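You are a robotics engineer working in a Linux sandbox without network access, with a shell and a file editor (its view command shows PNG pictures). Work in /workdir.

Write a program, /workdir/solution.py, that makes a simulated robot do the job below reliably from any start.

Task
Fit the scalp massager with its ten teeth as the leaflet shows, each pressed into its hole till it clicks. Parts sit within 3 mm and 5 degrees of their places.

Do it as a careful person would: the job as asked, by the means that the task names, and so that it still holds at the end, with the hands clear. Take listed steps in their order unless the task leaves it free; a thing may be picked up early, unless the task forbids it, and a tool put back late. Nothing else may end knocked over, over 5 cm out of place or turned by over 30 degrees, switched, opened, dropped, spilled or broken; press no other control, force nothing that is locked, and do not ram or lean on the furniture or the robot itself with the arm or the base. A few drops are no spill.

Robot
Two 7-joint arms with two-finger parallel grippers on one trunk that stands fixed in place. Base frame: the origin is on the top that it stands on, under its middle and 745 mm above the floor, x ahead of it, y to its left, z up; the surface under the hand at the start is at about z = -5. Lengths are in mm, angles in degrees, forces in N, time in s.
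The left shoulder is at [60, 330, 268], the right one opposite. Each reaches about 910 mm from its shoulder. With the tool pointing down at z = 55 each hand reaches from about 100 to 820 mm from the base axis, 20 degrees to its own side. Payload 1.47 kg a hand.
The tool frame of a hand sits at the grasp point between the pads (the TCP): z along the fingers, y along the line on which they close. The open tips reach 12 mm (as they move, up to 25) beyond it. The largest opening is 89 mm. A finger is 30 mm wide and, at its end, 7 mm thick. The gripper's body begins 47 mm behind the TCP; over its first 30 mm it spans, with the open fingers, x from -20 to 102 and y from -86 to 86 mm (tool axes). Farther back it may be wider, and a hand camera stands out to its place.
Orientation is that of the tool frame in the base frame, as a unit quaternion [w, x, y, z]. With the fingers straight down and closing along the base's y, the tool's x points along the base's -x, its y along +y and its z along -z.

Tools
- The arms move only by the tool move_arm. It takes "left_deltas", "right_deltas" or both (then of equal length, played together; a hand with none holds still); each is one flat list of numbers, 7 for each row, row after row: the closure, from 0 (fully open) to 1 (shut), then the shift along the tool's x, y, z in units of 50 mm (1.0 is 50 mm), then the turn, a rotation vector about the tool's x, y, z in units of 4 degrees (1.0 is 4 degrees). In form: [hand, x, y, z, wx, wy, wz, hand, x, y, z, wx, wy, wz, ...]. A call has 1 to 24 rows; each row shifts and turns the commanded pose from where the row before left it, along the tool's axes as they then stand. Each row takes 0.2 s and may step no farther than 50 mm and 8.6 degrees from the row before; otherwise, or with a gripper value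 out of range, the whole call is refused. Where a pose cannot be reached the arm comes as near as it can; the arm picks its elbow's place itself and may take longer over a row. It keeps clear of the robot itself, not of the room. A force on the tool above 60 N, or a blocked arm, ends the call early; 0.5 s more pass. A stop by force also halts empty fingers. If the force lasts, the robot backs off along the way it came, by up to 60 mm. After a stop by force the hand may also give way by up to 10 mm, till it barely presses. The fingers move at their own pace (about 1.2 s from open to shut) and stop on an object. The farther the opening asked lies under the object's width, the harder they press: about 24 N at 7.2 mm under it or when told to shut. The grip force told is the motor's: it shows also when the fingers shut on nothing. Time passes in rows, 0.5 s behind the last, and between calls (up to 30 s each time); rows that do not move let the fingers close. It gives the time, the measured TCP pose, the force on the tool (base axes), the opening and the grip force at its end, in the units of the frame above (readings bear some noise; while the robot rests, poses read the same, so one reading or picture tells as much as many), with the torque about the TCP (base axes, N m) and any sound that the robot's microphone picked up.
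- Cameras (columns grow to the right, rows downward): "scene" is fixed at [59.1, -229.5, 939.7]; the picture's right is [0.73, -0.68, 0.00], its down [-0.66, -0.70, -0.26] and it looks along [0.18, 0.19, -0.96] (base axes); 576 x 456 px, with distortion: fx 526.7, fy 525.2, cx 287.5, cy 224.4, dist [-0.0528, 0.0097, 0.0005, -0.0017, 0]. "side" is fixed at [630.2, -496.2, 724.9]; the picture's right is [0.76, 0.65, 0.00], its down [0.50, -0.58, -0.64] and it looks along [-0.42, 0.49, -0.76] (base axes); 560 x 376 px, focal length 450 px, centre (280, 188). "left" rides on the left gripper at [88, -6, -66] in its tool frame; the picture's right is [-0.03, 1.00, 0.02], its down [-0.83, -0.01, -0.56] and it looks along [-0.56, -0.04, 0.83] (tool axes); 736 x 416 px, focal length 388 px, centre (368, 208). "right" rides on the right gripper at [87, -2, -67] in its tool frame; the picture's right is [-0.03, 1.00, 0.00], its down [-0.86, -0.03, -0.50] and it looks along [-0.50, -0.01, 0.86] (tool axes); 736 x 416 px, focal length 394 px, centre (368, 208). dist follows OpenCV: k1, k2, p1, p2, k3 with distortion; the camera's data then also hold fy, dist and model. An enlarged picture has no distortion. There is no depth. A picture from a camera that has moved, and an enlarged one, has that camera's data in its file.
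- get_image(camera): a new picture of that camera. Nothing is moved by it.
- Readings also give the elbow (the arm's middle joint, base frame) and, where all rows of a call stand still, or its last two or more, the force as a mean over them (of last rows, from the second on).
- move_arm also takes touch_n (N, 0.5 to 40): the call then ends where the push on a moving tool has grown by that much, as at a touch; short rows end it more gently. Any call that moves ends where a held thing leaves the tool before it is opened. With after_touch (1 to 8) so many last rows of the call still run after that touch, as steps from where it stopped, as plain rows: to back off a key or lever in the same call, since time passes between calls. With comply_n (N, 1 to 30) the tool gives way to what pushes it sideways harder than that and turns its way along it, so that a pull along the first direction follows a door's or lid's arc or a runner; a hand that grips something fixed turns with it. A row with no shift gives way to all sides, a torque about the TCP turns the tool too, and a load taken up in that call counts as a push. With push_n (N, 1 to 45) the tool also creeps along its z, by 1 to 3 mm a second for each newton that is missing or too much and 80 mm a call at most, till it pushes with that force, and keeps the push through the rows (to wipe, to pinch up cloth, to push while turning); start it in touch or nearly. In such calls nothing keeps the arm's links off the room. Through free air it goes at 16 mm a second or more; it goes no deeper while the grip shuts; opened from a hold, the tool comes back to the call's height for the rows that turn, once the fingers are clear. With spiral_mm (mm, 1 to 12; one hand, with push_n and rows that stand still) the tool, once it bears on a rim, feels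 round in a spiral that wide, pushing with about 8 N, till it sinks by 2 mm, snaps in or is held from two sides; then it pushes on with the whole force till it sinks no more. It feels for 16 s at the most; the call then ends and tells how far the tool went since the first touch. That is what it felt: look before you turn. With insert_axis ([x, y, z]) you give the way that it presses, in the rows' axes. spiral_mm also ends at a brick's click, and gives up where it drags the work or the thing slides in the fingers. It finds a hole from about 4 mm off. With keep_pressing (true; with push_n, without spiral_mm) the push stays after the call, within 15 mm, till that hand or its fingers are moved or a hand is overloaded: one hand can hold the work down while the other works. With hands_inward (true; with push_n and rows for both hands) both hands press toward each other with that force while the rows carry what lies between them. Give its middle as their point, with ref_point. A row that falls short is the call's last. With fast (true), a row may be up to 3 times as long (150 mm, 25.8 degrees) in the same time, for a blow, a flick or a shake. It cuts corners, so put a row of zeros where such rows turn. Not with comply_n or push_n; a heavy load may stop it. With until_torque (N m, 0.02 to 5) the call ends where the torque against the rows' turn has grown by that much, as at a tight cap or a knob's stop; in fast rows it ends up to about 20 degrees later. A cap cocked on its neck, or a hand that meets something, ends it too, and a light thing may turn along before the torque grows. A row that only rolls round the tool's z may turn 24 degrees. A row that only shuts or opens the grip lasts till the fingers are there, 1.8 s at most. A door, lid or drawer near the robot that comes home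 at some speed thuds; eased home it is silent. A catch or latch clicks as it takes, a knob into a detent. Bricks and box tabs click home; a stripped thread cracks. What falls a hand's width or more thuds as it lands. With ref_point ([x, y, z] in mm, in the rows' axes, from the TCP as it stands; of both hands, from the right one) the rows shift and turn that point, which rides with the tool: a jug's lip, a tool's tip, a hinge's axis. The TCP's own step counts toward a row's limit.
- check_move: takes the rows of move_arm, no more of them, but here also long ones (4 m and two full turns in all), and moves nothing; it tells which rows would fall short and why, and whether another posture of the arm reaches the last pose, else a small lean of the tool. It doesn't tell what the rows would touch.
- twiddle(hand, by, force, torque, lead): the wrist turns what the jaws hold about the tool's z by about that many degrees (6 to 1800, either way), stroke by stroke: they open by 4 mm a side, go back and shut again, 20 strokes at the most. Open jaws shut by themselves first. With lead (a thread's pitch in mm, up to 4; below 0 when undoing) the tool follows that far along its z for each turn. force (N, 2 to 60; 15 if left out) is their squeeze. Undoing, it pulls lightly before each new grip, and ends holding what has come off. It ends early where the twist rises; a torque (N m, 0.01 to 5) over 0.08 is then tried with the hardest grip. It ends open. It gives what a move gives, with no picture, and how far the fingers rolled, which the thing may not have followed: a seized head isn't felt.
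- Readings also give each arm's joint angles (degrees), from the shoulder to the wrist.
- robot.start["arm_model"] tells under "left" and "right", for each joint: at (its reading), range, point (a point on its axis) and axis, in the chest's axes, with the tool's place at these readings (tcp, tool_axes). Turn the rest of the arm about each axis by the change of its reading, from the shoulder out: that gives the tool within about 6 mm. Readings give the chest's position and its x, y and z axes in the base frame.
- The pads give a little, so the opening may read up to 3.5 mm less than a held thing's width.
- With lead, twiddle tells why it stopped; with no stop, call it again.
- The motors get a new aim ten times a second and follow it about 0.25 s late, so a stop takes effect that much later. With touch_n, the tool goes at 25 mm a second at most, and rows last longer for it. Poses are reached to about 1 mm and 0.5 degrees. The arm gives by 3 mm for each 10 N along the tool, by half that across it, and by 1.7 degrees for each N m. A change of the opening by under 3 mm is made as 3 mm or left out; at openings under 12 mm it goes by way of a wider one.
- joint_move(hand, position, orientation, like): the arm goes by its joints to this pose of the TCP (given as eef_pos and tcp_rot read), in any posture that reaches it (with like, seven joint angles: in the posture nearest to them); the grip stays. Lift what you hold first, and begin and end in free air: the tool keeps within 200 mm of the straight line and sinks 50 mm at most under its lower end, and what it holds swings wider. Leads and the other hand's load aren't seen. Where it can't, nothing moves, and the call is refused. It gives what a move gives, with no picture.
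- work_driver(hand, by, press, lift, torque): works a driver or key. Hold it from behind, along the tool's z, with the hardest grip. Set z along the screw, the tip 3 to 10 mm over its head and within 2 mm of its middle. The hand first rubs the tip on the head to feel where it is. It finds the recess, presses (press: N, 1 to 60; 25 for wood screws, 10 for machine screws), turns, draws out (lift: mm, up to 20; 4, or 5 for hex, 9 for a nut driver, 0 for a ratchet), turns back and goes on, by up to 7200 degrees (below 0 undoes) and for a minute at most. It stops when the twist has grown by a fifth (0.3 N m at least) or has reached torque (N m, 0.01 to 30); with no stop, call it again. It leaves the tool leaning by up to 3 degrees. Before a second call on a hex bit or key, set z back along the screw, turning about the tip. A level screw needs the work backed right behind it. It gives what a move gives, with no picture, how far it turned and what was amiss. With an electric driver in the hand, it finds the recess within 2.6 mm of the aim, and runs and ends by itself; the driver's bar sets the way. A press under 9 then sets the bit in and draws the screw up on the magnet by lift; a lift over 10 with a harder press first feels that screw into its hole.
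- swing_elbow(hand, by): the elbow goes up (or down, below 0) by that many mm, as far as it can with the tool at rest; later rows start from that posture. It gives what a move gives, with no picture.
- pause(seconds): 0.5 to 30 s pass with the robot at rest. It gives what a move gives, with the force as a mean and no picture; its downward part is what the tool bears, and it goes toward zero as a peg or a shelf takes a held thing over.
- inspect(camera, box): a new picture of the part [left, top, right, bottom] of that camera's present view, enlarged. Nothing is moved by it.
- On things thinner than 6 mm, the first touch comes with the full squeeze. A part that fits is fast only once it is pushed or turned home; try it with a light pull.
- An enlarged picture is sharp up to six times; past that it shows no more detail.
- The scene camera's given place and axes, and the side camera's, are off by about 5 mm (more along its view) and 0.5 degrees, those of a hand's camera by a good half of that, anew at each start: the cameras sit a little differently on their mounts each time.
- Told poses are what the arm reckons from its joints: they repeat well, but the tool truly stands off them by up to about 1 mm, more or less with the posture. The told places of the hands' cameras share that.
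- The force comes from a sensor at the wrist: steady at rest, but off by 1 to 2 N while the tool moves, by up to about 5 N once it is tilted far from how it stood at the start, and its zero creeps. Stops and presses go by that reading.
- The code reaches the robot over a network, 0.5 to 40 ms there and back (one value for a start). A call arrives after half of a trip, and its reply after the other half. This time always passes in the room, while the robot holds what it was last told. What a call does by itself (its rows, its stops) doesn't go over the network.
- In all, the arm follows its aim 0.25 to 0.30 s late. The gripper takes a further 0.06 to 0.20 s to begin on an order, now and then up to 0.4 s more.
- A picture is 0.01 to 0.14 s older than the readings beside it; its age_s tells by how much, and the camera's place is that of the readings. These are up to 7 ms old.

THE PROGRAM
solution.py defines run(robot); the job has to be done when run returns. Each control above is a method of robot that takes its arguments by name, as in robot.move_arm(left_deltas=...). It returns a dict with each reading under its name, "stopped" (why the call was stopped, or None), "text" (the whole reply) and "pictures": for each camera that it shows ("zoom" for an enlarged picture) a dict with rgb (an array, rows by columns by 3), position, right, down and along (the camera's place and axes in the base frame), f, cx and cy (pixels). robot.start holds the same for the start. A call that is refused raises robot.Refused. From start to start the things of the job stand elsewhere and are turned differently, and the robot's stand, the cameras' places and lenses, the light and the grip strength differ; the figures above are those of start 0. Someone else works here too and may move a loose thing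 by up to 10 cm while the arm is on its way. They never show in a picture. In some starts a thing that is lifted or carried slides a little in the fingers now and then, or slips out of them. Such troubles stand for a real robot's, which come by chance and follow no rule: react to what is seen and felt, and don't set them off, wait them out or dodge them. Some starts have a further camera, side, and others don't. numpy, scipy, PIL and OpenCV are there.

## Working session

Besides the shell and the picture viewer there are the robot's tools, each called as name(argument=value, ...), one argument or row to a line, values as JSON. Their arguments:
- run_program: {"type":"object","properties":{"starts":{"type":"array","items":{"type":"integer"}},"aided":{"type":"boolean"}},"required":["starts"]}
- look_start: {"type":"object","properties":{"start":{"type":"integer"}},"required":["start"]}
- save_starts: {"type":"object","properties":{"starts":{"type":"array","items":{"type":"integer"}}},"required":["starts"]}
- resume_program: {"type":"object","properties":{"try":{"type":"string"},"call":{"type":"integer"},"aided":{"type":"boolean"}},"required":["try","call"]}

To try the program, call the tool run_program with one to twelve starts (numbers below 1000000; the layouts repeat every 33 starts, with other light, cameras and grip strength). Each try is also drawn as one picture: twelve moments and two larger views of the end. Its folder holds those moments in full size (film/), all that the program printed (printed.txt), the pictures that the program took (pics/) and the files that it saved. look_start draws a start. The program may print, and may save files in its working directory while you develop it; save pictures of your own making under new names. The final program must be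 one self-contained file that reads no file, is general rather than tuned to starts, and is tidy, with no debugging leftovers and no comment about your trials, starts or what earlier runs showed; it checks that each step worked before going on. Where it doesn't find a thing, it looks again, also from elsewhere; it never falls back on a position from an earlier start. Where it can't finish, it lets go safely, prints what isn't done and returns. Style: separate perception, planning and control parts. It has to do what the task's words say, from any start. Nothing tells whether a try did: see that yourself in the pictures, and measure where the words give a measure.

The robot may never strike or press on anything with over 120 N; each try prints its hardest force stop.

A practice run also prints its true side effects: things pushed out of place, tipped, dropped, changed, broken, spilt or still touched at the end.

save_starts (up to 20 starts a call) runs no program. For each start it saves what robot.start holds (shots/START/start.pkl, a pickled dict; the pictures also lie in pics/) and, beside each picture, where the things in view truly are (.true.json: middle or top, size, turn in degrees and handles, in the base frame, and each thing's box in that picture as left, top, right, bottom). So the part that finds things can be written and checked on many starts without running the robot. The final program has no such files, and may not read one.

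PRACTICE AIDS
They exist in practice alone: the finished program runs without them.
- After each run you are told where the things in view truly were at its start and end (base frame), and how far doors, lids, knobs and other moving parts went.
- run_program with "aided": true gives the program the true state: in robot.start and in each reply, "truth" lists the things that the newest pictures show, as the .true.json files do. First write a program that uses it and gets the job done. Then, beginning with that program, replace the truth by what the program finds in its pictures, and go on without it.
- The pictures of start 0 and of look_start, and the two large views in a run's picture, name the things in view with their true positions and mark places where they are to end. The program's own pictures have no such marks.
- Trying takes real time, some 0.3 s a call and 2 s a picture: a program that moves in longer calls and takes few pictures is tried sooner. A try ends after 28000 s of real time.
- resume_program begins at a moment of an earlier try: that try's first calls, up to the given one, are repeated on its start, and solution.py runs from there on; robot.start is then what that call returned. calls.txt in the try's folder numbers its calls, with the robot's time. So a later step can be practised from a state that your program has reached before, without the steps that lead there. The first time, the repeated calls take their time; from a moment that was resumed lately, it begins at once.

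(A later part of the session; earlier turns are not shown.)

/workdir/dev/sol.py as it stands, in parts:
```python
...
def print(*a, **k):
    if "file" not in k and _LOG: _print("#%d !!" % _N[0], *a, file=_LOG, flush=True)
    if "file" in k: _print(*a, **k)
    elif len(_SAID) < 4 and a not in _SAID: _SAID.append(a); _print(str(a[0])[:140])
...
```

```bash
cd /workdir; cat src/50_plan.py
```

```text
# ======================================================================
# Planning
#
# A pose is a row (x, y, z, yaw, lean x, lean y): the TCP, the turn about the
# vertical and the lean as a rotation vector. All zero angles mean fingers down
# and the camera toward the robot. Costs are infinite for what cannot be done.
# ======================================================================

FINGERS_DOWN = np.diag([-1.0, 1.0, -1.0])
WRIST_LENGTH = 247.0
HOUSING_OFFSET = 70.0   # the shoulder's and the elbow's housings stand out sideways
REGRASP_COST = 4.0
LAST_RESORT_COST = 17.0
DRAG_DISTANCES = (30.0, 40.0)
ELBOW_ROOM = 125.0      # a standing tooth nearer than this may hinder taking a lying one
CAMERA_PLACE = np.array([88.0, 0.0, -70.0])
# The arms keep this near to the mat, or else to the right arm's column.
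ROOM_LEFT, ROOM_RIGHT, ROOM_BEHIND, ROOM_BEFORE, COLUMN_ROOM = 800.0, 545.0, 350.0, 720.0, 55.0


def pose_axes(poses):
    poses = np.asarray(poses, float)
    return rotation(poses[..., 4:] @ LEVEL) @ rotation(poses[..., 3:4] * UP) @ FINGERS_DOWN


def frame_of(pose):
    return Frame(pose[:3], pose_axes(pose))


def pose_of(frame):
    lean = turn_between(-UP, frame.axis)
    return np.r_[frame.origin, bearing(-rotation(-lean) @ frame.axes[:, 0]), lean[:2]]


def raised(poses, height):
    return poses + np.multiply.outer(height, np.eye(6)[2])


def poses_at(point, tool_point, yaws, lean):
    """Poses that put a point of the tool on a point; the lean turns with the yaw."""
    yaws = np.atleast_1d(yaws).astype(float)
    leans = (rotation(yaws[:, None] * UP) @ np.asarray(lean, float)[..., None])[:, :2, 0]
    poses = np.c_[np.zeros((len(yaws), 3)), yaws, leans]
    poses[:, :3] = point - (pose_axes(poses) @ np.asarray(tool_point, float)[..., None])[..., 0]
    return poses


def tilted(tilt):
    """Lean about the line on which the fingers close; above 0 lifts the camera."""
    return np.multiply.outer(tilt, [0.0, 1.0, 0.0])


def upright_poses(held, tip, yaws):
    """Poses that stand the held tooth with the tip of its peg on a point."""
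    return poses_at(tip, held.frame.origin, yaws, turn_between(FINGERS_DOWN @ held.frame.axis, UP))


def excess(value, free, limit):
    """Cost that is 0 up to the free value and 1 at the limit."""
    return np.maximum((value - free) / (limit - free), 0) ** 2


class Arm:
    """Kinematics of one arm."""

    def __init__(self, hand, model, chest):
        self.side = 1 if hand == "left" else -1
        self.reference = np.array(model["at"], float)
        self.points = np.array(model["point"], float) + chest
        self.axes = unit(model["axis"])
        self.tool = Frame(np.add(model["tcp"], chest), np.array(model["tool_axes"], float).T)
        self.shoulder = self.points[0]

    def forward(self, joints):
        turn = np.tile(np.eye(3), (len(joints), 1, 1))
        shift = np.zeros((len(joints), 3))
        points, axes = [], []
        for point, axis, angle in zip(self.points, self.axes, (joints - self.reference).T):
            points.append(turn @ point + shift)
            axes.append(turn @ axis)
            turn = turn @ rotation(angle[:, None] * axis)
            shift = points[-1] - turn @ point
        points.append(turn @ self.tool.origin + shift)
        return np.stack(points, 1), np.stack(axes, 1), turn @ self.tool.axes

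    def azimuth(self, poses):
        return bearing(poses[..., :3] - WRIST_LENGTH * pose_axes(poses)[..., 2] - self.shoulder)

    def unwound(self, pose, last_joint):
        """The pose with its yaw counted on as far as the last joint is turned."""
        yaw = self.azimuth(pose) + self.side * (last_joint + 180)
        return np.r_[pose[:3], yaw + wrap(pose[3] - yaw), pose[4:]]

    def step_toward(self, joints, origins, goal, willing, damping):
        """Joint steps that take the tool toward goals, and how far off it is before them."""
        points, axes, turn = self.forward(joints)
        twist = Rotation.from_matrix(goal @ np.swapaxes(turn, 1, 2)).as_rotvec()
        error = np.c_[(origins - points[:, 7]) / 300, twist]
        slope = np.concatenate([np.cross(axes, points[:, 7:] - points[:, :7]) / 300, axes], -1)
        pull = slope * np.array(willing)[:, None]
        step = pull @ np.linalg.solve(np.swapaxes(slope, 1, 2) @ pull + damping * np.eye(6), error[..., None])
        return np.degrees(step[..., 0]), np.linalg.norm(error, axis=1)

    def solve(self, poses):
        """Joint angles with the elbow up for the poses, and whether they reach them."""
        goal, azimuth = pose_axes(poses), self.azimuth(poses)
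        joints = np.tile([0.0, -10, 0, 120, 0, 70, 0], (len(poses), 1))
        joints[:, 0] = -self.side * azimuth
        joints[:, 6] = self.side * (poses[:, 3] - azimuth) - 180
        for _ in range(22):
            step, error = self.step_toward(joints, poses[:, :3], goal, [1, 1, 0.02, 1, 1, 1, 1], 1e-3)
            joints += step * (20 / np.maximum(np.abs(step).max(1, keepdims=True), 20))
        joints[:, 6] = wrap(joints[:, 6])
        return joints, error < 0.01

    def track(self, joints, path):
        """The postures that the arm takes by itself along a path: it moves its joints least."""
        postures = [joints[None]]
        for pose, goal in zip(path[1:], pose_axes(path[1:])):
            postures.append(postures[-1] + self.step_toward(postures[-1], pose[:3], goal, [1] * 7, 1e-4)[0])
        return np.vstack(postures)

    def poses(self, joints):
        points, _, axes = self.forward(joints)
        return np.array([pose_of(Frame(origin, turn)) for origin, turn in zip(points[:, 7], axes)])

    def skeleton(self, joints):
        """Points along the arm: first the shoulder's housing, last the TCP."""
        points = self.forward(joints)[0]
        housing = self.shoulder + HOUSING_OFFSET * heading(-self.side * joints[:, 0] - 90)
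        chain = [housing, points[:, 0], points[:, 3], points[:, 5], points[:, 6], points[:, 7]]
        return np.concatenate([np.linspace(a, b, 4, endpoint=False, axis=1)
                               for a, b in zip(chain, chain[1:])] + [points[:, 7:]], 1)

    def balls(self, joints, opening):
        """The arm as spheres (x, y, z, radius) in each posture; the last four are the hand.

        Those of the shoulder are slim, since the robot guards it by itself.
        """
        links = self.skeleton(joints)
        camera = links[:, -1:] + (self.forward(joints)[2] @ CAMERA_PLACE)[:, None]
        centres = np.concatenate([links[:, :18], elbow_housing(links), links[:, 18:], camera], 1)
        radii = [35] * 4 + [42] * 2 + [65] * 10 + [50, 55, 60] + [45 + opening / 2] * 2 + [15 + opening / 2, 40]
        return np.dstack([centres, np.tile(radii, (len(joints), 1))])


def elbow_housing(links):
    return links[:, 8:9] + links[:, 0:1] - links[:, 4:5]


def ball_gaps(balls, others):
    """Free space from each sphere to the nearest one of the others."""
    flat, others = balls.reshape(-1, 4), others.reshape(-1, 4)
    gaps = (cdist(flat[:, :3], others[:, :3]) - others[:, 3]).min(1) - flat[:, 3]
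    return gaps.reshape(balls.shape[:-1])


def hands_gap(arm, other):
    """Least free space between either arm's hand and the other arm (spheres)."""
    return min(ball_gaps(arm[:, -4:], other).min(), ball_gaps(other[:, -4:], arm).min())


def intrusion(arm, sweep):
    """Cost of an arm's postures for standing near, or over, where the other arm moves (spheres)."""
    flatter = np.array([1, 1, 0.6, 1])
    links, housing = ball_gaps(arm[:, 7:] * flatter, sweep * flatter), ball_gaps(arm[:, 0], sweep)
    return 4 * (excess(links.min(1), 220, 10) + excess(housing, 120, 40))


@dataclass
class Option:
    """A pose for a hand, what it costs, and the opening it needs (None: as it is)."""
    cost: float
    hand: str
    pose: np.ndarray
    opening: float = None


@dataclass
class Pick(Option):
    """A way to take a tooth; upright tells that it can then be stood in a hole."""
    tooth: Tooth = None
    pinch: np.ndarray = None
    upright: bool = True

    @property
    def held(self):
        """The tooth in the tool frame, where the pinch is given too."""
        return Tooth(self.tooth.kind, frame_of(self.pose).relative(self.tooth.frame))


@dataclass
class Nudge(Option):
    """A way to shift a lying tooth with the shut finger tips.

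    They touch down at the pose, rise by the lift and then make the stroke.
    """
    tooth: Tooth = None
    lift: float = 0.0
    stroke: np.ndarray = None
    follows: float = 1.0    # the share of the stroke that the tooth travels


@dataclass
class Drag(Pick):
    """A way to draw a rack aside by one of its teeth."""
    stroke: np.ndarray = None


def resemblance(options, model):
    """From 1 for options that are the same as the model to 0 for quite different ones."""
    poses = np.array([option.pose for option in options])
    shift = np.linalg.norm(poses[:, :3] - model.pose[:3], axis=1)
    turn = np.degrees(Rotation.from_matrix(pose_axes(poses) @ pose_axes(model.pose).T).magnitude())
    same_hand = np.array([option.hand == model.hand for option in options])
    return same_hand * np.exp(-(shift / 60) ** 2) * (0.2 + 0.8 * np.exp(-(turn / 25) ** 2))


class Planner:
    """Chooses poses and routes from the scene and the arms' kinematics."""

    YAWS = np.arange(0.0, 360.0, 15.0)
    MAST = np.array([(0, 0, z, 52) for z in (10, 50)] + [(x, 0, 130, 35) for x in (-70, -20, 30)]
                    + [(-0.1 * z, 0, z, 30) for z in range(170, 700, 40)], float)

    def __init__(self, arms, scene):
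        self.arms, self.scene = arms, scene
        feet = [plate.origin for plate in scene.plates]
        column = [(0, 0, -10, 67), (-70, 0, 55, 35)] + [(0, 0, z, 52) for z in range(30, 300, 30)]
        self.body = np.vstack([self.MAST] + [np.add(column, [*foot, 0]) for foot in feet])
        self.guards = np.vstack([np.add(COLUMN_GUARDS, [*foot, 0]) for foot in feet])

    # ---- what is in the way

    def obstacles(self):
        """(frame, box, margin) of everything with flat sides."""
        boxes = [(frame, box, 0.0) for frame, box in self.scene.blocks()]
        return boxes + ([(self.scene.leaflet, LEAFLET_BOX, 6.0)] if self.scene.leaflet else [])

    def distance(self, points):
        """From points to the table and the obstacles with flat sides."""
        distance = points[..., 2] - self.scene.table
        for frame, box, margin in self.obstacles():
            distance = np.minimum(distance, box_distance(frame.into(points), box) * frame.scale - margin)
        return distance

    def balls(self, without=None):
        return np.vstack([self.body] + [tooth.balls() for tooth in self.scene.teeth(without)])

    def clearance(self, poses, opening, held=None, without=None):
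        """Least free space round the hand; its bulky parts count as less clear."""
        if len(poses) > 400:
            return np.concatenate([self.clearance(part, opening, held, without)
                                   for part in np.array_split(poses, len(poses) // 300 + 1)])
        axes, origins, balls = pose_axes(poses), poses[:, None, :3], self.balls(without)
        centres = (balls[:, :3] - origins) @ axes
        guards = np.dstack([(self.guards[:, :3] - origins) @ axes, np.tile(self.guards[:, 3], (len(poses), 1))])
        boxes, clear = hand_boxes(opening), 5 * ball_gaps(guards, hand_guards(opening)).min(1)
        for group, spacing, margin, share in ((boxes[:4], 6, 0, 1.0), (boxes[4:], 25, 3, 0.6)):
            points = np.vstack([box_edges(box, spacing) for box in group])
            gap = self.distance(points @ np.swapaxes(axes, 1, 2) + origins).min(1)
            for box in group:
                gap = np.minimum(gap, (box_distance(centres, box) - balls[:, 3]).min(1))
            clear = np.minimum(clear, share * (gap - margin))
        for *centre, radius in held.balls()[::2] if held else ():
            gap = np.minimum(self.distance(axes @ centre + poses[:, :3]),
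                             (np.linalg.norm(centres - centre, axis=-1) - balls[:, 3]).min(1))
            clear = np.minimum(clear, gap - radius)
        return clear

    def column_distance(self, points):
        return cdist(points[:, :2], [plate.origin[:2] for plate in self.scene.plates]).min(1)

    def skirting(self, poses, opening, margin=7.5):
        """The poses, shifted outward where they would bring a finger tip too near a column."""
        poses, tips = np.array(poses), hand_guards(opening)[:2]
        for (*centre, size), (*tip, radius) in itertools.product(self.guards[::len(COLUMN_GUARDS)], tips):
            away = poses[..., :3] + pose_axes(poses) @ tip - centre
            needed = np.sqrt(np.maximum((size + radius + margin) ** 2 - away[..., 2:] ** 2, 0))
            lacking = needed - np.linalg.norm(away[..., :2], axis=-1, keepdims=True)
            poses[..., :2] += np.clip(lacking, 0, 30) * unit(away[..., :2])
        return poses

    def overhang(self, hand, links):
        """How far an arm stands out of the space round the work; walls may lie beyond."""
        work = self.scene.work
        x, y, _ = np.moveaxis(work.into(np.concatenate([elbow_housing(links), links[:, 8:]], 1)), -1, 0)
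        shoulder = work.into(self.arms[hand].shoulder)
        right = max(ROOM_RIGHT, shoulder[0] + COLUMN_ROOM) - 0.08 * np.abs(y - shoulder[1])
        out = np.max([-x - ROOM_LEFT, x - right, y + 0.08 * np.abs(x) - ROOM_BEHIND, -y - ROOM_BEFORE], 0)
        return np.maximum(out[:, :-1].max(1), out[:, -1] + 50)

    def posture_holds(self, hand, joints, path):
        """For how many poses of a path the arm stays near enough to its planned posture."""
        arm = self.arms[hand]
        postures = arm.track(joints, path)
        links = arm.skeleton(postures)
        planned = arm.skeleton(arm.solve(path)[0])
        stray = np.linalg.norm(links - planned, axis=-1)
        cramped = ((self.distance(links[:, 8:13]).min(1) < 70)
                   | (postures[:, 3] > 172) | (np.abs(postures[:, 6]) > 166))
        strayed = np.maximum(stray[:, 8], 2.2 * stray[:, 0]) > np.where(cramped, 20, 115)
        strayed |= self.overhang(hand, links) > np.maximum(self.overhang(hand, planned), 0) + 6
        return int(np.argmax(np.append(strayed, True)))

    def passable(self, hand, postures):
        """Whether the arm can go through these postures, clear of the things and its joints' ends."""
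        bend, twist = postures[:, 3], np.abs(postures[:, 6])
        return (bend.max() <= max(176, bend[0], bend[-1]) + 1
                and twist.max() <= max(165, twist[0], twist[-1]) + 1
                and np.all(np.abs(np.diff(postures, axis=0))[:, [0, 6]] < [22, 60])
                and self.distance(self.arms[hand].skeleton(postures)[:, 8:17]).min() > 55)

    def stays_in_room(self, hand, postures):
        """Whether the arm keeps off the walls on a way whose ends may lie a little nearer to them."""
        out = self.overhang(hand, self.arms[hand].skeleton(postures))
< truncated lines 317-464 >
...th a finger's corner on the ground.

        The pinch lies inset from the finger's lower side; by default, midway
        along the line on which the pads meet the tooth.
        """
        lift = TOOTH_RADIUS * self.scene.scale - 0.2
        angle = np.radians(np.maximum(np.abs(tilts), 0.01))
        if inset is None:
            inset = np.minimum(lift / (2 * np.sin(angle)), FINGER_HALF_WIDTH)
        pinches = np.stack([np.copysign(FINGER_HALF_WIDTH - inset, -tilts), 0 * angle,
                            tip_reach(opening) - (lift - inset * np.sin(angle)) / np.cos(angle)], -1)
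        return poses_at(points, pinches, yaws, tilted(tilts)), pinches

    def lying_families(self, tooth):
        """(upright, opening, penalties, poses, pinches) of the grips on a lying tooth."""
        along = bearing(tooth.frame.axis)
        for opening, narrow in ((PICK_OPENING, 0.0), (17.0, 0.7)):
            tilt, depth = grid((50, 55, 60, 65), (7.5, 9.5))
            yield (True, opening, narrow + np.abs(tilt - 60) / 15 + (9.5 - depth) / 6,
                   *self.lying_grips(tooth.below_top(depth[:, None]), along + 0 * tilt, tilt, opening))
            turn, skew, tilt, share = grid((0, 180), (0, -7, 7), np.arange(-30, 61, 10),
                                           (0.2, 0.4, 0.55, 0.7))
            yield (False, opening, narrow + np.abs(tilt) / 50 + np.abs(skew) / 14 + 3 * np.abs(share - 0.4),
                   *self.lying_grips(tooth.below_top(share[:, None] * tooth.length),
                                     along + turn + skew, tilt, opening))
        styles = np.array([(0.01, 15.7, 0.0), (0.01, 10, 0.2), (0.01, 7, 0.5), (10, 5.5, 0.9),
                           (20, 4.7, 1.3), (30, 4.3, 1.7), (40, 4.0, 2.1), (52, 3.9, 3.0), (64, 3.9, 3.5)])
        turn, side, style = grid((-90, 90), (-1, 1), range(len(styles)))
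        tilt, inset, penalty = styles[style.astype(int)].T
        opening = tooth.length + 10
        yield (False, opening, 0.8 + penalty,
               *self.lying_grips(tooth.middle, along + turn, side * tilt, opening, inset))

    def leaning_families(self, tooth):
        """The same for a tooth that is propped up on something."""
        for opening, narrow in ((PICK_OPENING, 0.0), (17.0, 0.9)):
            turn, tilt, depth, offset, bite = grid(
                (0, 180), np.arange(-40, 61, 10), np.linspace(7.5, tooth.length - 14, 5), (0, -9, 9), (4, 7))
            pinches = np.c_[offset, 0 * offset, tip_reach(opening) - bite]
            poses = poses_at(tooth.below_top(depth[:, None]), pinches,
                             bearing(tooth.frame.axis) + turn, tilted(tilt))
            cost = narrow + np.abs(tilt) / 60 + np.abs(offset) / 25 + (7 - bite) / 6
            cost[self.clearance(poses, opening, without=tooth) < 0.5] = np.inf
            endwise = -pose_axes(poses)[..., 2] @ tooth.frame.axis
            for upright, chosen in ((True, (endwise > 0.76) & (depth < 8)), (False, np.abs(endwise) < 0.6)):
                yield upright, opening, cost[chosen], poses[chosen], pinches[chosen]

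    def lying_picks(self, tooth, placing, without=None):
        """Ways to take a lying or leaning tooth: to stand it in a hole, or just to move it."""
        picks = []
        families = self.lying_families if tooth.flat else self.leaning_families
        for upright, opening, cost, poses, pinches in families(tooth):
            cost = cost + self.approach_cost(raised(poses, 3), opening, without or tooth)
            family = [Pick(cost[i], None, poses[i], opening, tooth, pinches[i], upright)
                      for i in np.flatnonzero(np.isfinite(cost))]
            sequels = [placing(pick.held) if upright else dict.fromkeys(self.arms, REGRASP_COST)
                       for pick in family]
            for hand in self.arms if family else ():
                strains = self.descent_cost(hand, poses[np.isfinite(cost)])
                picks += [replace(pick, hand=hand, cost=pick.cost + strain + sequel[hand])
                          for pick, strain, sequel in zip(family, strains, sequels)]
        return [pick for pick in picks if np.isfinite(pick.cost)]

    def descent_cost(self, hand, poses):
        costs = self.posture_cost(hand, np.vstack([poses, raised(poses, 40)]))
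        return costs.reshape(2, -1).max(0)

    def leeway(self, tooth, way):
        """How far a lying tooth can go that way before it comes up against something."""
        steps = np.arange(0, 91, 2.0)
        balls, others = tooth.balls(), self.balls(tooth)
        centres = balls[:, :3] + np.multiply.outer(steps, way)[:, None]
        gaps = [np.linalg.norm(centres - other[:3], axis=-1) - other[3] for other in others]
        gaps += [box_distance(frame.into(centres), box) * frame.scale - margin
                 for frame, box, margin in self.obstacles()]
        gaps = (np.array(gaps) - balls[:, 3]).min(2)
        blocked = np.any((gaps < 1.5) & (gaps < gaps[:, :1] - 0.3), 0)
        return steps[np.argmax(blocked) - 1] if blocked.any() else steps[-1]

    def prospect(self, tooth, way, distances):
        """(cost, distance) of the best place that way for taking a lying tooth."""
        places = [(np.inf, 0.0)]
        for distance in np.unique(np.minimum(distances, self.leeway(tooth, way))):
            if distance >= distances[0] / 2:
                there = Tooth(tooth.kind, Frame(distance * way).carry(tooth.frame))
                picks = self.lying_picks(there, self.any_sequel, tooth)
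                places += [(pick.cost + distance / 25, distance) for pick in picks]
                before, after = self.column_distance(np.array([tooth.middle, there.middle]))
                if after > min(before, 150):
                    places += [(4 * REGRASP_COST - distance / 25, distance)]
        return min(places)

    def nudges(self, tooth):
        """Ways to roll or shove a tooth that lies hemmed in toward where it can be taken."""
        along, nudges = bearing(tooth.frame.axis), []
        for way in heading(along + np.array([-90, 90])):
            nudges += self.rolls(tooth, way, *self.prospect(tooth, way, (8, 16, 30, 50, 80)))
        for ahead, veer in itertools.product((along, along + 180), (0, -20, 20)):
            way = heading(ahead + veer)
            cost, distance = self.prospect(tooth, way, (20, 40, 65))
            nudges += self.shoves(tooth, ahead, distance * way, cost + abs(veer) / 40)
        return nudges

    def rolls(self, tooth, way, prospect, distance):
        """Strokes with the finger tips' long edge across the tooth, which rolls half as far."""
        turn, skew, lean, length = grid((0, 180), (0, -22, 22, -40, 40), np.arange(-52, 53, 13),
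                                        np.unique(np.minimum((4, 6, 8, 11, 15, 20), distance)))
        trailing = length / np.cos(np.radians(skew)) + 2.5
        edge = np.c_[np.where(turn == 0, 1, -1) * (FINGER_HALF_WIDTH - trailing),
                     -FINGER_THICKNESS * np.sign(lean), np.full(len(lean), tip_reach(0))]
        crown = tooth.below_top(0.4 * tooth.length) + TOOTH_RADIUS * self.scene.scale * UP
        poses = poses_at(crown, edge, bearing(way) + turn + skew, np.outer(lean, [1, 0, 0]))
        cost = prospect + 0.5 + (min(distance, 20) - length) / 6 + np.abs(lean) / 60 + np.abs(skew) / 40
        return self.strokes(Nudge(0, None, None, 0, tooth, lift=-1.2, follows=0.5),
                            poses, np.outer(2 * length, way), cost)

    def shoves(self, tooth, ahead, stroke, prospect):
        """Strokes with a side of the finger tips against the tooth's rear end."""
        turn, offset, forward, sideways = grid((0, 90, 180, 270), (0, -0.6, 0.6), (0, 15, 30),
                                               np.arange(-45, 46, 15))
        front, left = heading(-turn), heading(90 - turn)
        edge = (front + offset[:, None] * left) * [-FINGER_HALF_WIDTH, FINGER_THICKNESS, 0] + tip_reach(0) * UP
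        behind = tooth.middle - (tooth.length / 2 + 3 + forward[:, None] / 6) * heading(ahead)
        behind[:, 2] = self.scene.ground(tooth.middle)
        poses = poses_at(behind, edge, ahead + turn, forward[:, None] * left + sideways[:, None] * front)
        tips = np.vstack([corners(box) for box in hand_boxes(0)[:2]])
        rise = behind[:, 2] - poses[:, 2] - (pose_axes(poses)[:, 2] @ tips.T).min(1)
        cost = prospect + 1 + np.abs(offset) + (forward + np.abs(sideways)) / 50
        return self.strokes(Nudge(0, None, None, 0, tooth, lift=1.2), raised(poses, rise),
                            np.tile(stroke, (len(poses), 1)), np.where(rise < 2.5, cost, np.inf))

    def strokes(self, model, poses, strokes, cost):
        """Those of the nudges that are clear of things and in reach."""
        starts = raised(poses, 3.0 * (model.lift > 0))
        ends = starts + np.c_[strokes, np.zeros_like(strokes)]
        cost = cost + self.approach_cost(starts, 0, model.tooth, 1.2)
        for stage in np.linspace(ends, starts, 5)[:-1]:
            cost[self.clearance(stage, 0, without=model.tooth) < 1.5] = np.inf
        nudges = []
        for hand in self.arms:
            totals = np.max([self.with_posture(hand, stage, cost)
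                             for stage in (raised(starts, 40), starts, ends)], 0)
            nudges += [replace(model, cost=totals[i], hand=hand, pose=poses[i], stroke=strokes[i])
                       for i in np.flatnonzero(np.isfinite(totals))]
        return nudges

    def drags(self, tooth):
        """Ways to draw a rack a little aside so that a tooth beside it can be taken."""
        drags, scene = [], self.scene
        for rack in (rack for rack in scene.racks if np.linalg.norm(rack.frame.origin - tooth.middle) < 120):
            rest = replace(scene, racks=[other for other in scene.racks if other is not rack], table=-np.inf)
            surroundings = Planner(self.arms, rest)
            for slot, distance in itertools.product(rack.filled, DRAG_DISTANCES):
                stroke = distance * unit(rack.mouth(slot) - rack.frame.origin)
                moved = replace(rack, frame=Frame(stroke).carry(rack.frame))
                rim = moved.frame.out(box_edges(rack.boxes[1], 6))
                if min(surroundings.distance(rim).min(),
                       ball_gaps(np.c_[rim, np.zeros(len(rim))], surroundings.balls()).min()) < 3:
                    continue
                after = Planner(self.arms, replace(scene, racks=rest.racks + [moved]))
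                room = ball_gaps(tooth.balls(), np.c_[rim, np.zeros(len(rim))]).min()
                prospects = [pick.cost for pick in after.lying_picks(tooth, self.any_sequel)]
                extra = min(prospects + [3 * REGRASP_COST]) + 3 - room / 10
                for pick in self.standing_picks([rack.seated(slot)], self.any_sequel) if room > 15 else ():
                    drags.append(Drag(**{**vars(pick), "cost": pick.cost + extra}, stroke=stroke))
        return drags

    def clearings(self, tooth):
        """Ways to take away the racked tooth that stands nearest to a lying one."""
        standing = [(np.linalg.norm(other.middle - tooth.middle), other)
                    for rack in self.scene.racks for other in rack.teeth()]
        for distance, other in sorted(standing, key=lambda entry: entry[0]):
            picks = self.standing_picks([other], self.any_sequel) if distance < ELBOW_ROOM else []
            if picks:
                least = min(pick.cost for pick in picks)
                return [replace(pick, cost=pick.cost - least + LAST_RESORT_COST) for pick in picks]
        return []

    def any_sequel(self, _held):
        return dict.fromkeys(self.arms, 2.5)

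    def resting_places(self, hand, joints, held, lean, opening, holder, hole):
        """Poses that lay the held tooth on bare table, where a slanted grip can take it."""
        work, radius = self.scene.massager.frame, TOOTH_RADIUS * self.scene.scale
        spots = work.out(np.column_stack(grid(
            np.arange(-245, 246, 35), (-190, -155, -120, -90, 90, 120, 155), [0])))
        spots[:, 2] = self.scene.table + radius
        balls = self.balls()
        room = (np.linalg.norm(spots[:, None, :2] - balls[:, :2], axis=-1) - balls[:, 3]).min(1)
        for frame, box, margin in self.obstacles():
            room = np.minimum(room, box_distance(frame.into(spots), box) * frame.scale - margin)
        keep = ((room > held.length / 2 + 4) & (spots[:, 0] > self.arms[hand].shoulder[0])
                & (self.column_distance(spots) > 137))
        index, yaws = grid(np.flatnonzero(keep), self.YAWS)
        spots, room = spots[index.astype(int)], room[index.astype(int)]
        if len(spots) == 0:
            return []
        poses = poses_at(spots, held.middle, yaws, lean)
        tops = pose_axes(poses) @ held.frame.axis
        poses = raised(poses, (held.length / 2 - radius) * np.abs(tops[:, 2]))
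        cost = (self.approach_cost(raised(poses, 4), opening) + excess(room, 55, 20)
                + excess(np.abs(work.into(spots)[:, 0]), 140, 220))
        tops = heading(bearing(tops))
        again, _ = self.lying_grips(spots + tops * (held.length / 2 - 7.5), bearing(tops),
                                    np.full(len(spots), 60.0), PICK_OPENING)
        lying = self.scene.lying(held.kind, spots[0], bearing(tops[0])).frame
        placing = self.insertion_cost(Tooth(held.kind, frame_of(again[0]).relative(lying)), holder, hole)
        crowding = self.approach_cost(raised(again, 4), PICK_OPENING)
        cost += np.min([self.with_posture(taker, again, crowding + min(placing[taker], 6))
                        for taker in self.arms], 0, initial=4 * REGRASP_COST)
        return self.options(hand, joints, poses, cost)

    def presses(self, hand, joints, tooth):
        """Poses with the shut finger tips on a tooth's top."""
        yaws, tilt = grid(self.YAWS, (0, -7, 7))
        poses = poses_at(tooth.below_top(0), tip_reach(0) * UP, yaws, tilted(tilt))
        return self.options(hand, joints, poses, self.approach_cost(poses, 0, tooth) + np.abs(tilt) / 4, 0)


def line_of_poses(start, end, spacing, turn, least=1):
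    change = end - start
    steps = max(np.linalg.norm(change[:3]) / spacing, np.linalg.norm(change[3:]) / turn, least)
    return np.linspace(start, end, int(math.ceil(steps)) + 1)


def joined(path, sequel):
    """A path and another that begins at its end, with the yaw counted on."""
    turns = round((path[-1, 3] - sequel[0, 3]) / 360)
    return np.vstack([path, sequel[1:] + 360 * turns * np.eye(6)[3]])


def arc(centre, start, end, bulge, count):
    """Level points that swing round a centre from start to end, bulging by that much."""
    a, b = start[:2] - centre[:2], end[:2] - centre[:2]
    share = np.linspace(0, 1, count)
    radius = np.linalg.norm(a) * (1 - share) + np.linalg.norm(b) * share + bulge * np.sin(np.pi * share)
    return centre[:2] + radius[:, None] * heading(bearing(a) + share * (bearing(b) - bearing(a)))[:, :2]
```

```bash
cd /workdir/runs/045_start429; python - <<'E'
import cv2,glob,numpy as np
fs=sorted(glob.glob('pics/*.png'),key=lambda f:int(f.split('/')[1].split('_')[0]))
sel=[f for f in fs if 440<=int(f.split('/')[1].split('_')[0])<=472]
sel+=['pics/525_right.png','pics/528_right.png','pics/560_right.png','pics/591_right.png','pics/784_right.png']
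print(sel)
t=[]
for f in sel[:20]:
    im=cv2.imread(f); s=min(400/im.shape[1],226/im.shape[0]); im=cv2.resize(im,None,fx=s,fy=s,interpolation=cv2.INTER_AREA)
    c=np.zeros((228,402,3),np.uint8); c[:im.shape[0],:im.shape[1]]=im; cv2.putText(c,f[5:-4],(3,14),0,0.5,(0,255,255),1); t.append(c)
while len(t)%4: t.append(t[0]*0)
cv2.imwrite('/workdir/dev/m429.png',np.vstack([np.hstack(t[i:i+4]) for i in range(0,len(t),4)]))
E
```

```text
['pics/450_right.png', 'pics/456_right.png', 'pics/459_right.png', 'pics/462_right.png', 'pics/465_zoom.png', 'pics/468_zoom.png', 'pics/471_zoom.png', 'pics/525_right.png', 'pics/528_right.png', 'pics/560_right.png', 'pics/591_right.png', 'pics/784_right.png']
```

View /workdir/dev/m429.png

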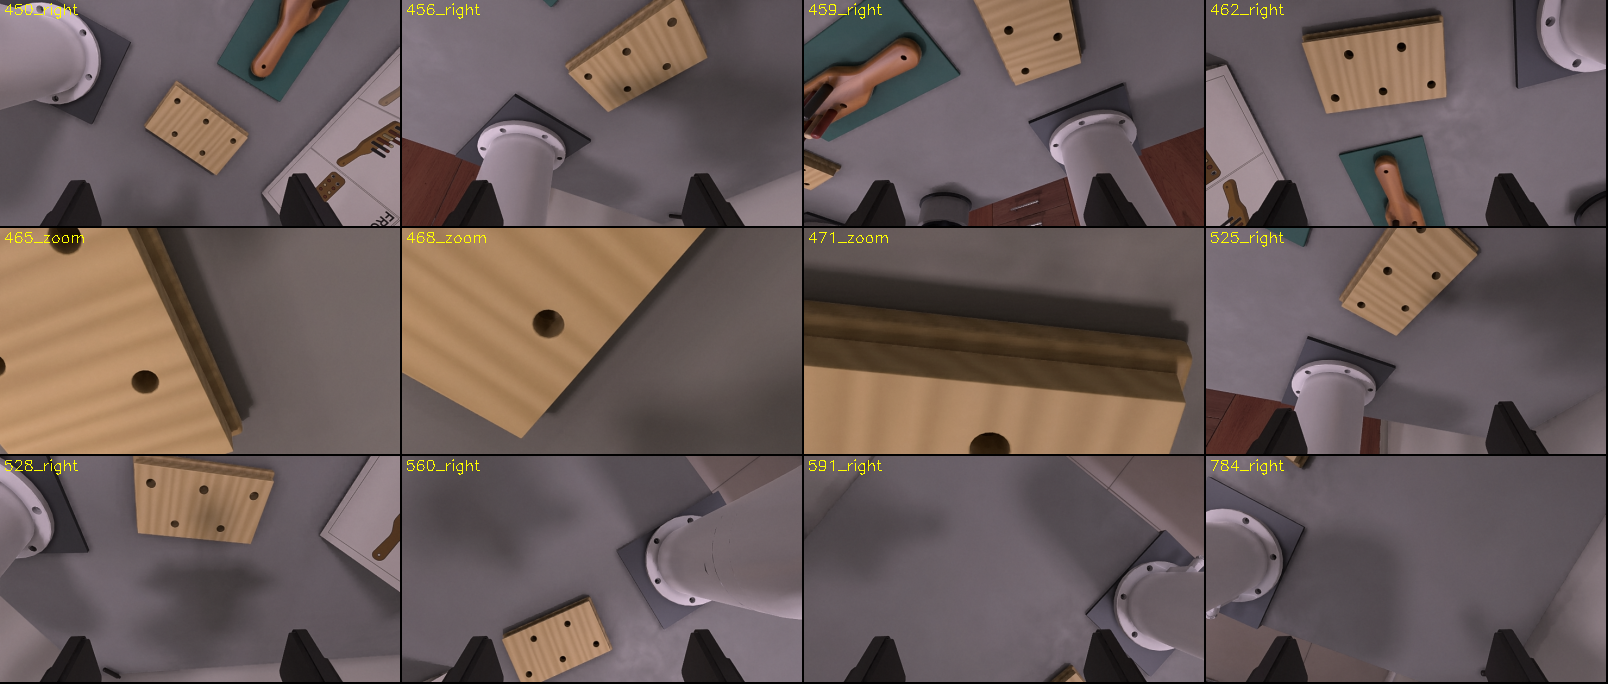

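```bash
cd /workdir/runs/045_start429; python - <<'E'
import cv2,glob,numpy as np
fs=sorted(glob.glob('pics/*.png'),key=lambda f:int(f.split('/')[1].split('_')[0]))
sel=[f for f in fs if 600<=int(f.split('/')[1].split('_')[0])<=676]
print(sel)
sel=[f for f in sel if int(f.split('/')[1].split('_')[0])<=676]
t=[]
for f in sel[:20]:
    im=cv2.imread(f); s=min(400/im.shape[1],226/im.shape[0]); im=cv2.resize(im,None,fx=s,fy=s,interpolation=cv2.INTER_AREA)
    c=np.zeros((228,402,3),np.uint8); c[:im.shape[0],:im.shape[1]]=im; cv2.putText(c,f[5:-4],(3,14),0,0.5,(0,255,255),1); t.append(c)
while len(t)%4: t.append(t[0]*0)
cv2.imwrite('/workdir/dev/m429b.png',np.vstack([np.hstack(t[i:i+4]) for i in range(0,len(t),4)]))
E
cd /workdir; grep -n "def spot_loose_teeth" -A62 src/40_measure.py src/30_find.py | cut -d- -f3- | head -90; grep -n "def tooth_likeness" -A22 src/*.py | cut -d- -f3-; sed -n 317,400p src/50_plan.py
```

```text
['pics/602_right.png', 'pics/603_zoom.png', 'pics/604_zoom.png', 'pics/605_zoom.png', 'pics/606_zoom.png', 'pics/646_zoom.png', 'pics/650_right.png', 'pics/651_zoom.png', 'pics/652_zoom.png', 'pics/653_zoom.png', 'pics/654_zoom.png', 'pics/655_zoom.png', 'pics/660_right.png', 'pics/663_right.png', 'pics/666_right.png']
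src/40_measure.py:185:def spot_loose_teeth(view, scene, centre, kind):
    """Rough places of teeth of one kind that lie about, the likeliest first."""
    radius = TOOTH_RADIUS * scene.scale
    half = TOOTH_LENGTH[kind] * scene.scale / 2
    top = TopView(view, [centre[0], centre[1], scene.table + radius], 300, 1.25)
    known = leaflet_solids(scene) + [solid for tooth in scene.teeth() for solid in tooth.solids()]
    if kind == "short":
        known += [holder.frame.out(solid) for holder in scene.holders() for solid in holder.body]
    if kind == "long":
        known += [plate.out(corners(PLATE_BOX)) for plate in scene.plates] + [MAST_FOOT]
    free = view.sees(top.pixels, view.cover(known, 1) | view.blocked)
    likeness = tooth_likeness(kind, top.colours, free, 1 / top.step) * free
    around = [((-half, 8), (half, 13)), ((-half, -13), (half, -8)),
              ((half + 3, -4), (half + 10, 4)), ((-half - 10, -4), (-half - 3, 4))]

    def score_at(yaw):
        outside = [top.mean(likeness, yaw, box) for box in around]
        return (top.mean(likeness, yaw, ((1 - half, -3.8), (half - 1, 3.8)))
                - 0.5 * np.max(outside, 0) - 0.5 * np.mean(outside, 0))

    rises = [*scene.scale * np.array([MASSAGER_HEIGHT + MAT_HEIGHT, RACK_HEIGHT, MAT_HEIGHT, 0]), -scene.table]
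    teeth = []
    for score, point, yaw in top.peaks(score_at, np.arange(0, 180, 7.5), 5, half - 7):
        sight = view.camera.origin - point
        for rise in sorted(rises, reverse=True):
            middle = point + sight * rise / sight[2]
            if scene.ground(middle) > scene.table + rise - 2:
                break
        if score > 0.3:
            note("candidate", kind, score, middle, yaw)
            teeth.append(scene.lying(kind, middle, yaw))
    return teeth


src/40_measure.py:168:def tooth_likeness(kind, colours, seen, pixels_per_mm):
    """For each pixel, how much its colour is that of a tooth: red, dark grey or pale wood."""
    red, yellow, light = tints(colours)
    if kind == "medium":
        return ramp(red, 0.25, 0.45) * ramp(red - yellow, 0.05, 0.25)

    def against(background):
        return light - cv2.medianBlur(np.uint8(40 * background), 2 * int(25 * pixels_per_mm) + 1) / 40

    if kind == "short":
        return (ramp(red + yellow, 0.1, 0.24) * ramp(yellow, 0.03, 0.1) * ramp(red, 0.38, 0.26)
                * ramp(against(light), -0.6, -0.3))
    table = seen & (np.hypot(red, yellow) < 0.15)
    shade = against(np.where(table, light, np.median(light[table] if table.any() else light)))
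    return ramp(shade, -0.3, -0.7) * ramp(red, -0.25, -0.1) * ramp(red + yellow + 0.5 * shade, 0.25, 0.0)


def spot_loose_teeth(view, scene, centre, kind):
    """Rough places of teeth of one kind that lie about, the likeliest first."""
    radius = TOOTH_RADIUS * scene.scale
    half = TOOTH_LENGTH[kind] * scene.scale / 2
    top = TopView(view, [centre[0], centre[1], scene.table + radius], 300, 1.25)
    known = leaflet_solids(scene) + [solid for tooth in scene.teeth() for solid in tooth.solids()]
        return out.max() <= max(0, out[0], min(out[-1], 12)) + 3

    def posture_cost(self, hand, poses):
        """How near the arm comes to its joints' ends, the robot's body and the room."""
        arm = self.arms[hand]
        joints, reached = arm.solve(poses)
        strain = np.array([
            excess(np.abs(joints[:, 0]), 110, 165), excess(np.abs(joints[:, 1]), 70, 110),
            excess(joints[:, 3], 155, 177), excess(joints[:, 3], 135, 25),
            excess(np.abs(joints[:, 4]), 60, 150), excess(joints[:, 5], 130, 170),
            excess(joints[:, 5], 25, 2), excess(np.abs(joints[:, 6]), 128, 174)])
        skeleton = arm.skeleton(joints)
        links = skeleton[:, 8:17]
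        other = np.linalg.norm(links - next(a for a in self.arms.values() if a is not arm).shoulder, axis=-1)
        mast = np.linalg.norm(links[:, :, None] - self.MAST[:, :3], axis=-1) - self.MAST[:, 3]
        crowding = np.array([excess(self.distance(links).min(1), 110, 62),
                             excess(self.overhang(hand, skeleton), -110, 0),
                             excess(mast.min((1, 2)), 120, 65),
                             excess(other.min(1), 380, 150), excess(other.min(1), 190, 162)])
        costs = np.vstack([strain, crowding])
        return np.where(reached & (costs.max(0) <= 1), 1.5 * costs.sum(0), np.inf)

    def approach_cost(self, poses, opening, without=None, least=1.0):
        """Cost of the crowding that the hand meets on its way straight down to poses."""
        detour = np.linalg.norm(self.skirting(poses, opening) - poses, axis=1)
        clear = np.where(detour < 6, np.inf, 0)
        for height in (0, 8, 20, 45):
            open_ = clear >= least
            if open_.any():
                clear[open_] = np.minimum(clear[open_], self.clearance(
                    self.skirting(raised(poses[open_], height), opening), opening, without=without))
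        cost = 2 * excess(clear, 5, 0) + 0.3 * excess(clear, 20, 0) + detour / 2
        return np.where(clear >= least, cost, np.inf)

    def with_posture(self, hand, poses, cost):
        cost = np.array(cost, float)
        possible = np.isfinite(cost)
        if possible.any():
            cost[possible] += self.posture_cost(hand, poses[possible])
        return cost

    def options(self, hand, joints, poses, cost, opening=None):
        """The poses that can be reached, with the cost of the posture and the wrist's turn."""
        cost = self.with_posture(hand, poses, cost)
        poses, cost = poses[np.isfinite(cost)], cost[np.isfinite(cost)]
        if len(poses):
            cost += np.abs(self.arms[hand].solve(poses)[0] - joints)[:, [0, 6]].sum(1) / 400
        return [Option(c, hand, pose, opening) for c, pose in zip(cost, poses)]

    # ---- looking and making way

    def viewpoints(self, hand, joints, mount, point, distance, slant, held=None, unlike=()):
        """Poses that show a point at about that distance and slant, unlike some camera places."""
        yaw, tilt, row, reach = grid(self.YAWS, (-15, 0, 15, 30), (-0.25, -0.05), (1.0, 1.25))
        sight = unit(np.c_[0 * row, row, 1 + 0 * row]) @ mount.axes.T
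        poses = poses_at(point, mount.origin + sight * (distance * reach)[:, None], yaw, tilted(tilt))
        back = -(pose_axes(poses) @ sight[..., None])[..., 0]
        cost = ((np.degrees(np.arccos(np.minimum(back[:, 2], 1))) - slant) / 14) ** 2 + 3 * (reach - 1) - row
        for place in unlike:
            cost += 4 * excess(np.linalg.norm(back - unit(place - point), axis=1), 0.65, 0)
        line = point + back[:, None] * np.linspace(40, distance, 8)[:, None]
        gap = np.linalg.norm(line[:, :, None] - self.body[:, :3], axis=-1) - self.body[:, 3]
        cost += excess(gap.min((1, 2)), 70, 0)
        cost[self.clearance(poses, FULL_OPENING, held) < 15] = np.inf
        return self.options(hand, joints, poses, cost)

    def parking(self, hand, joints, sweep):
        """Poses high beside the work, away from where the other arm moves."""
        arm = self.arms[hand]
        azimuth, radius, wrist, height = grid(arm.side * np.arange(-60, 151, 10), (260, 320, 380, 430, 470),
                                              (-120, -60, 0, 60, 120), (240, 320, 390))
        points = arm.shoulder * [1, 1, 0] + heading(azimuth) * radius[:, None] + np.outer(height, UP)
        poses = poses_at(points, np.zeros(3), azimuth + arm.side * (wrist + 180), np.zeros(3))
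        cost = intrusion(arm.balls(arm.solve(poses)[0], FULL_OPENING), sweep)
        cost[self.clearance(poses, FULL_OPENING) < 15] = np.inf
        return self.options(hand, joints, poses, cost)

    def routes(self, hand, start, joints, goal, opening, held):
        """Clear paths (arrays of poses): up, across and down, the shortest first.

        The way across is straight, or bends more or less round the arm's own column.
        """
        arm = self.arms[hand]
        start = arm.unwound(start, joints[6])
```

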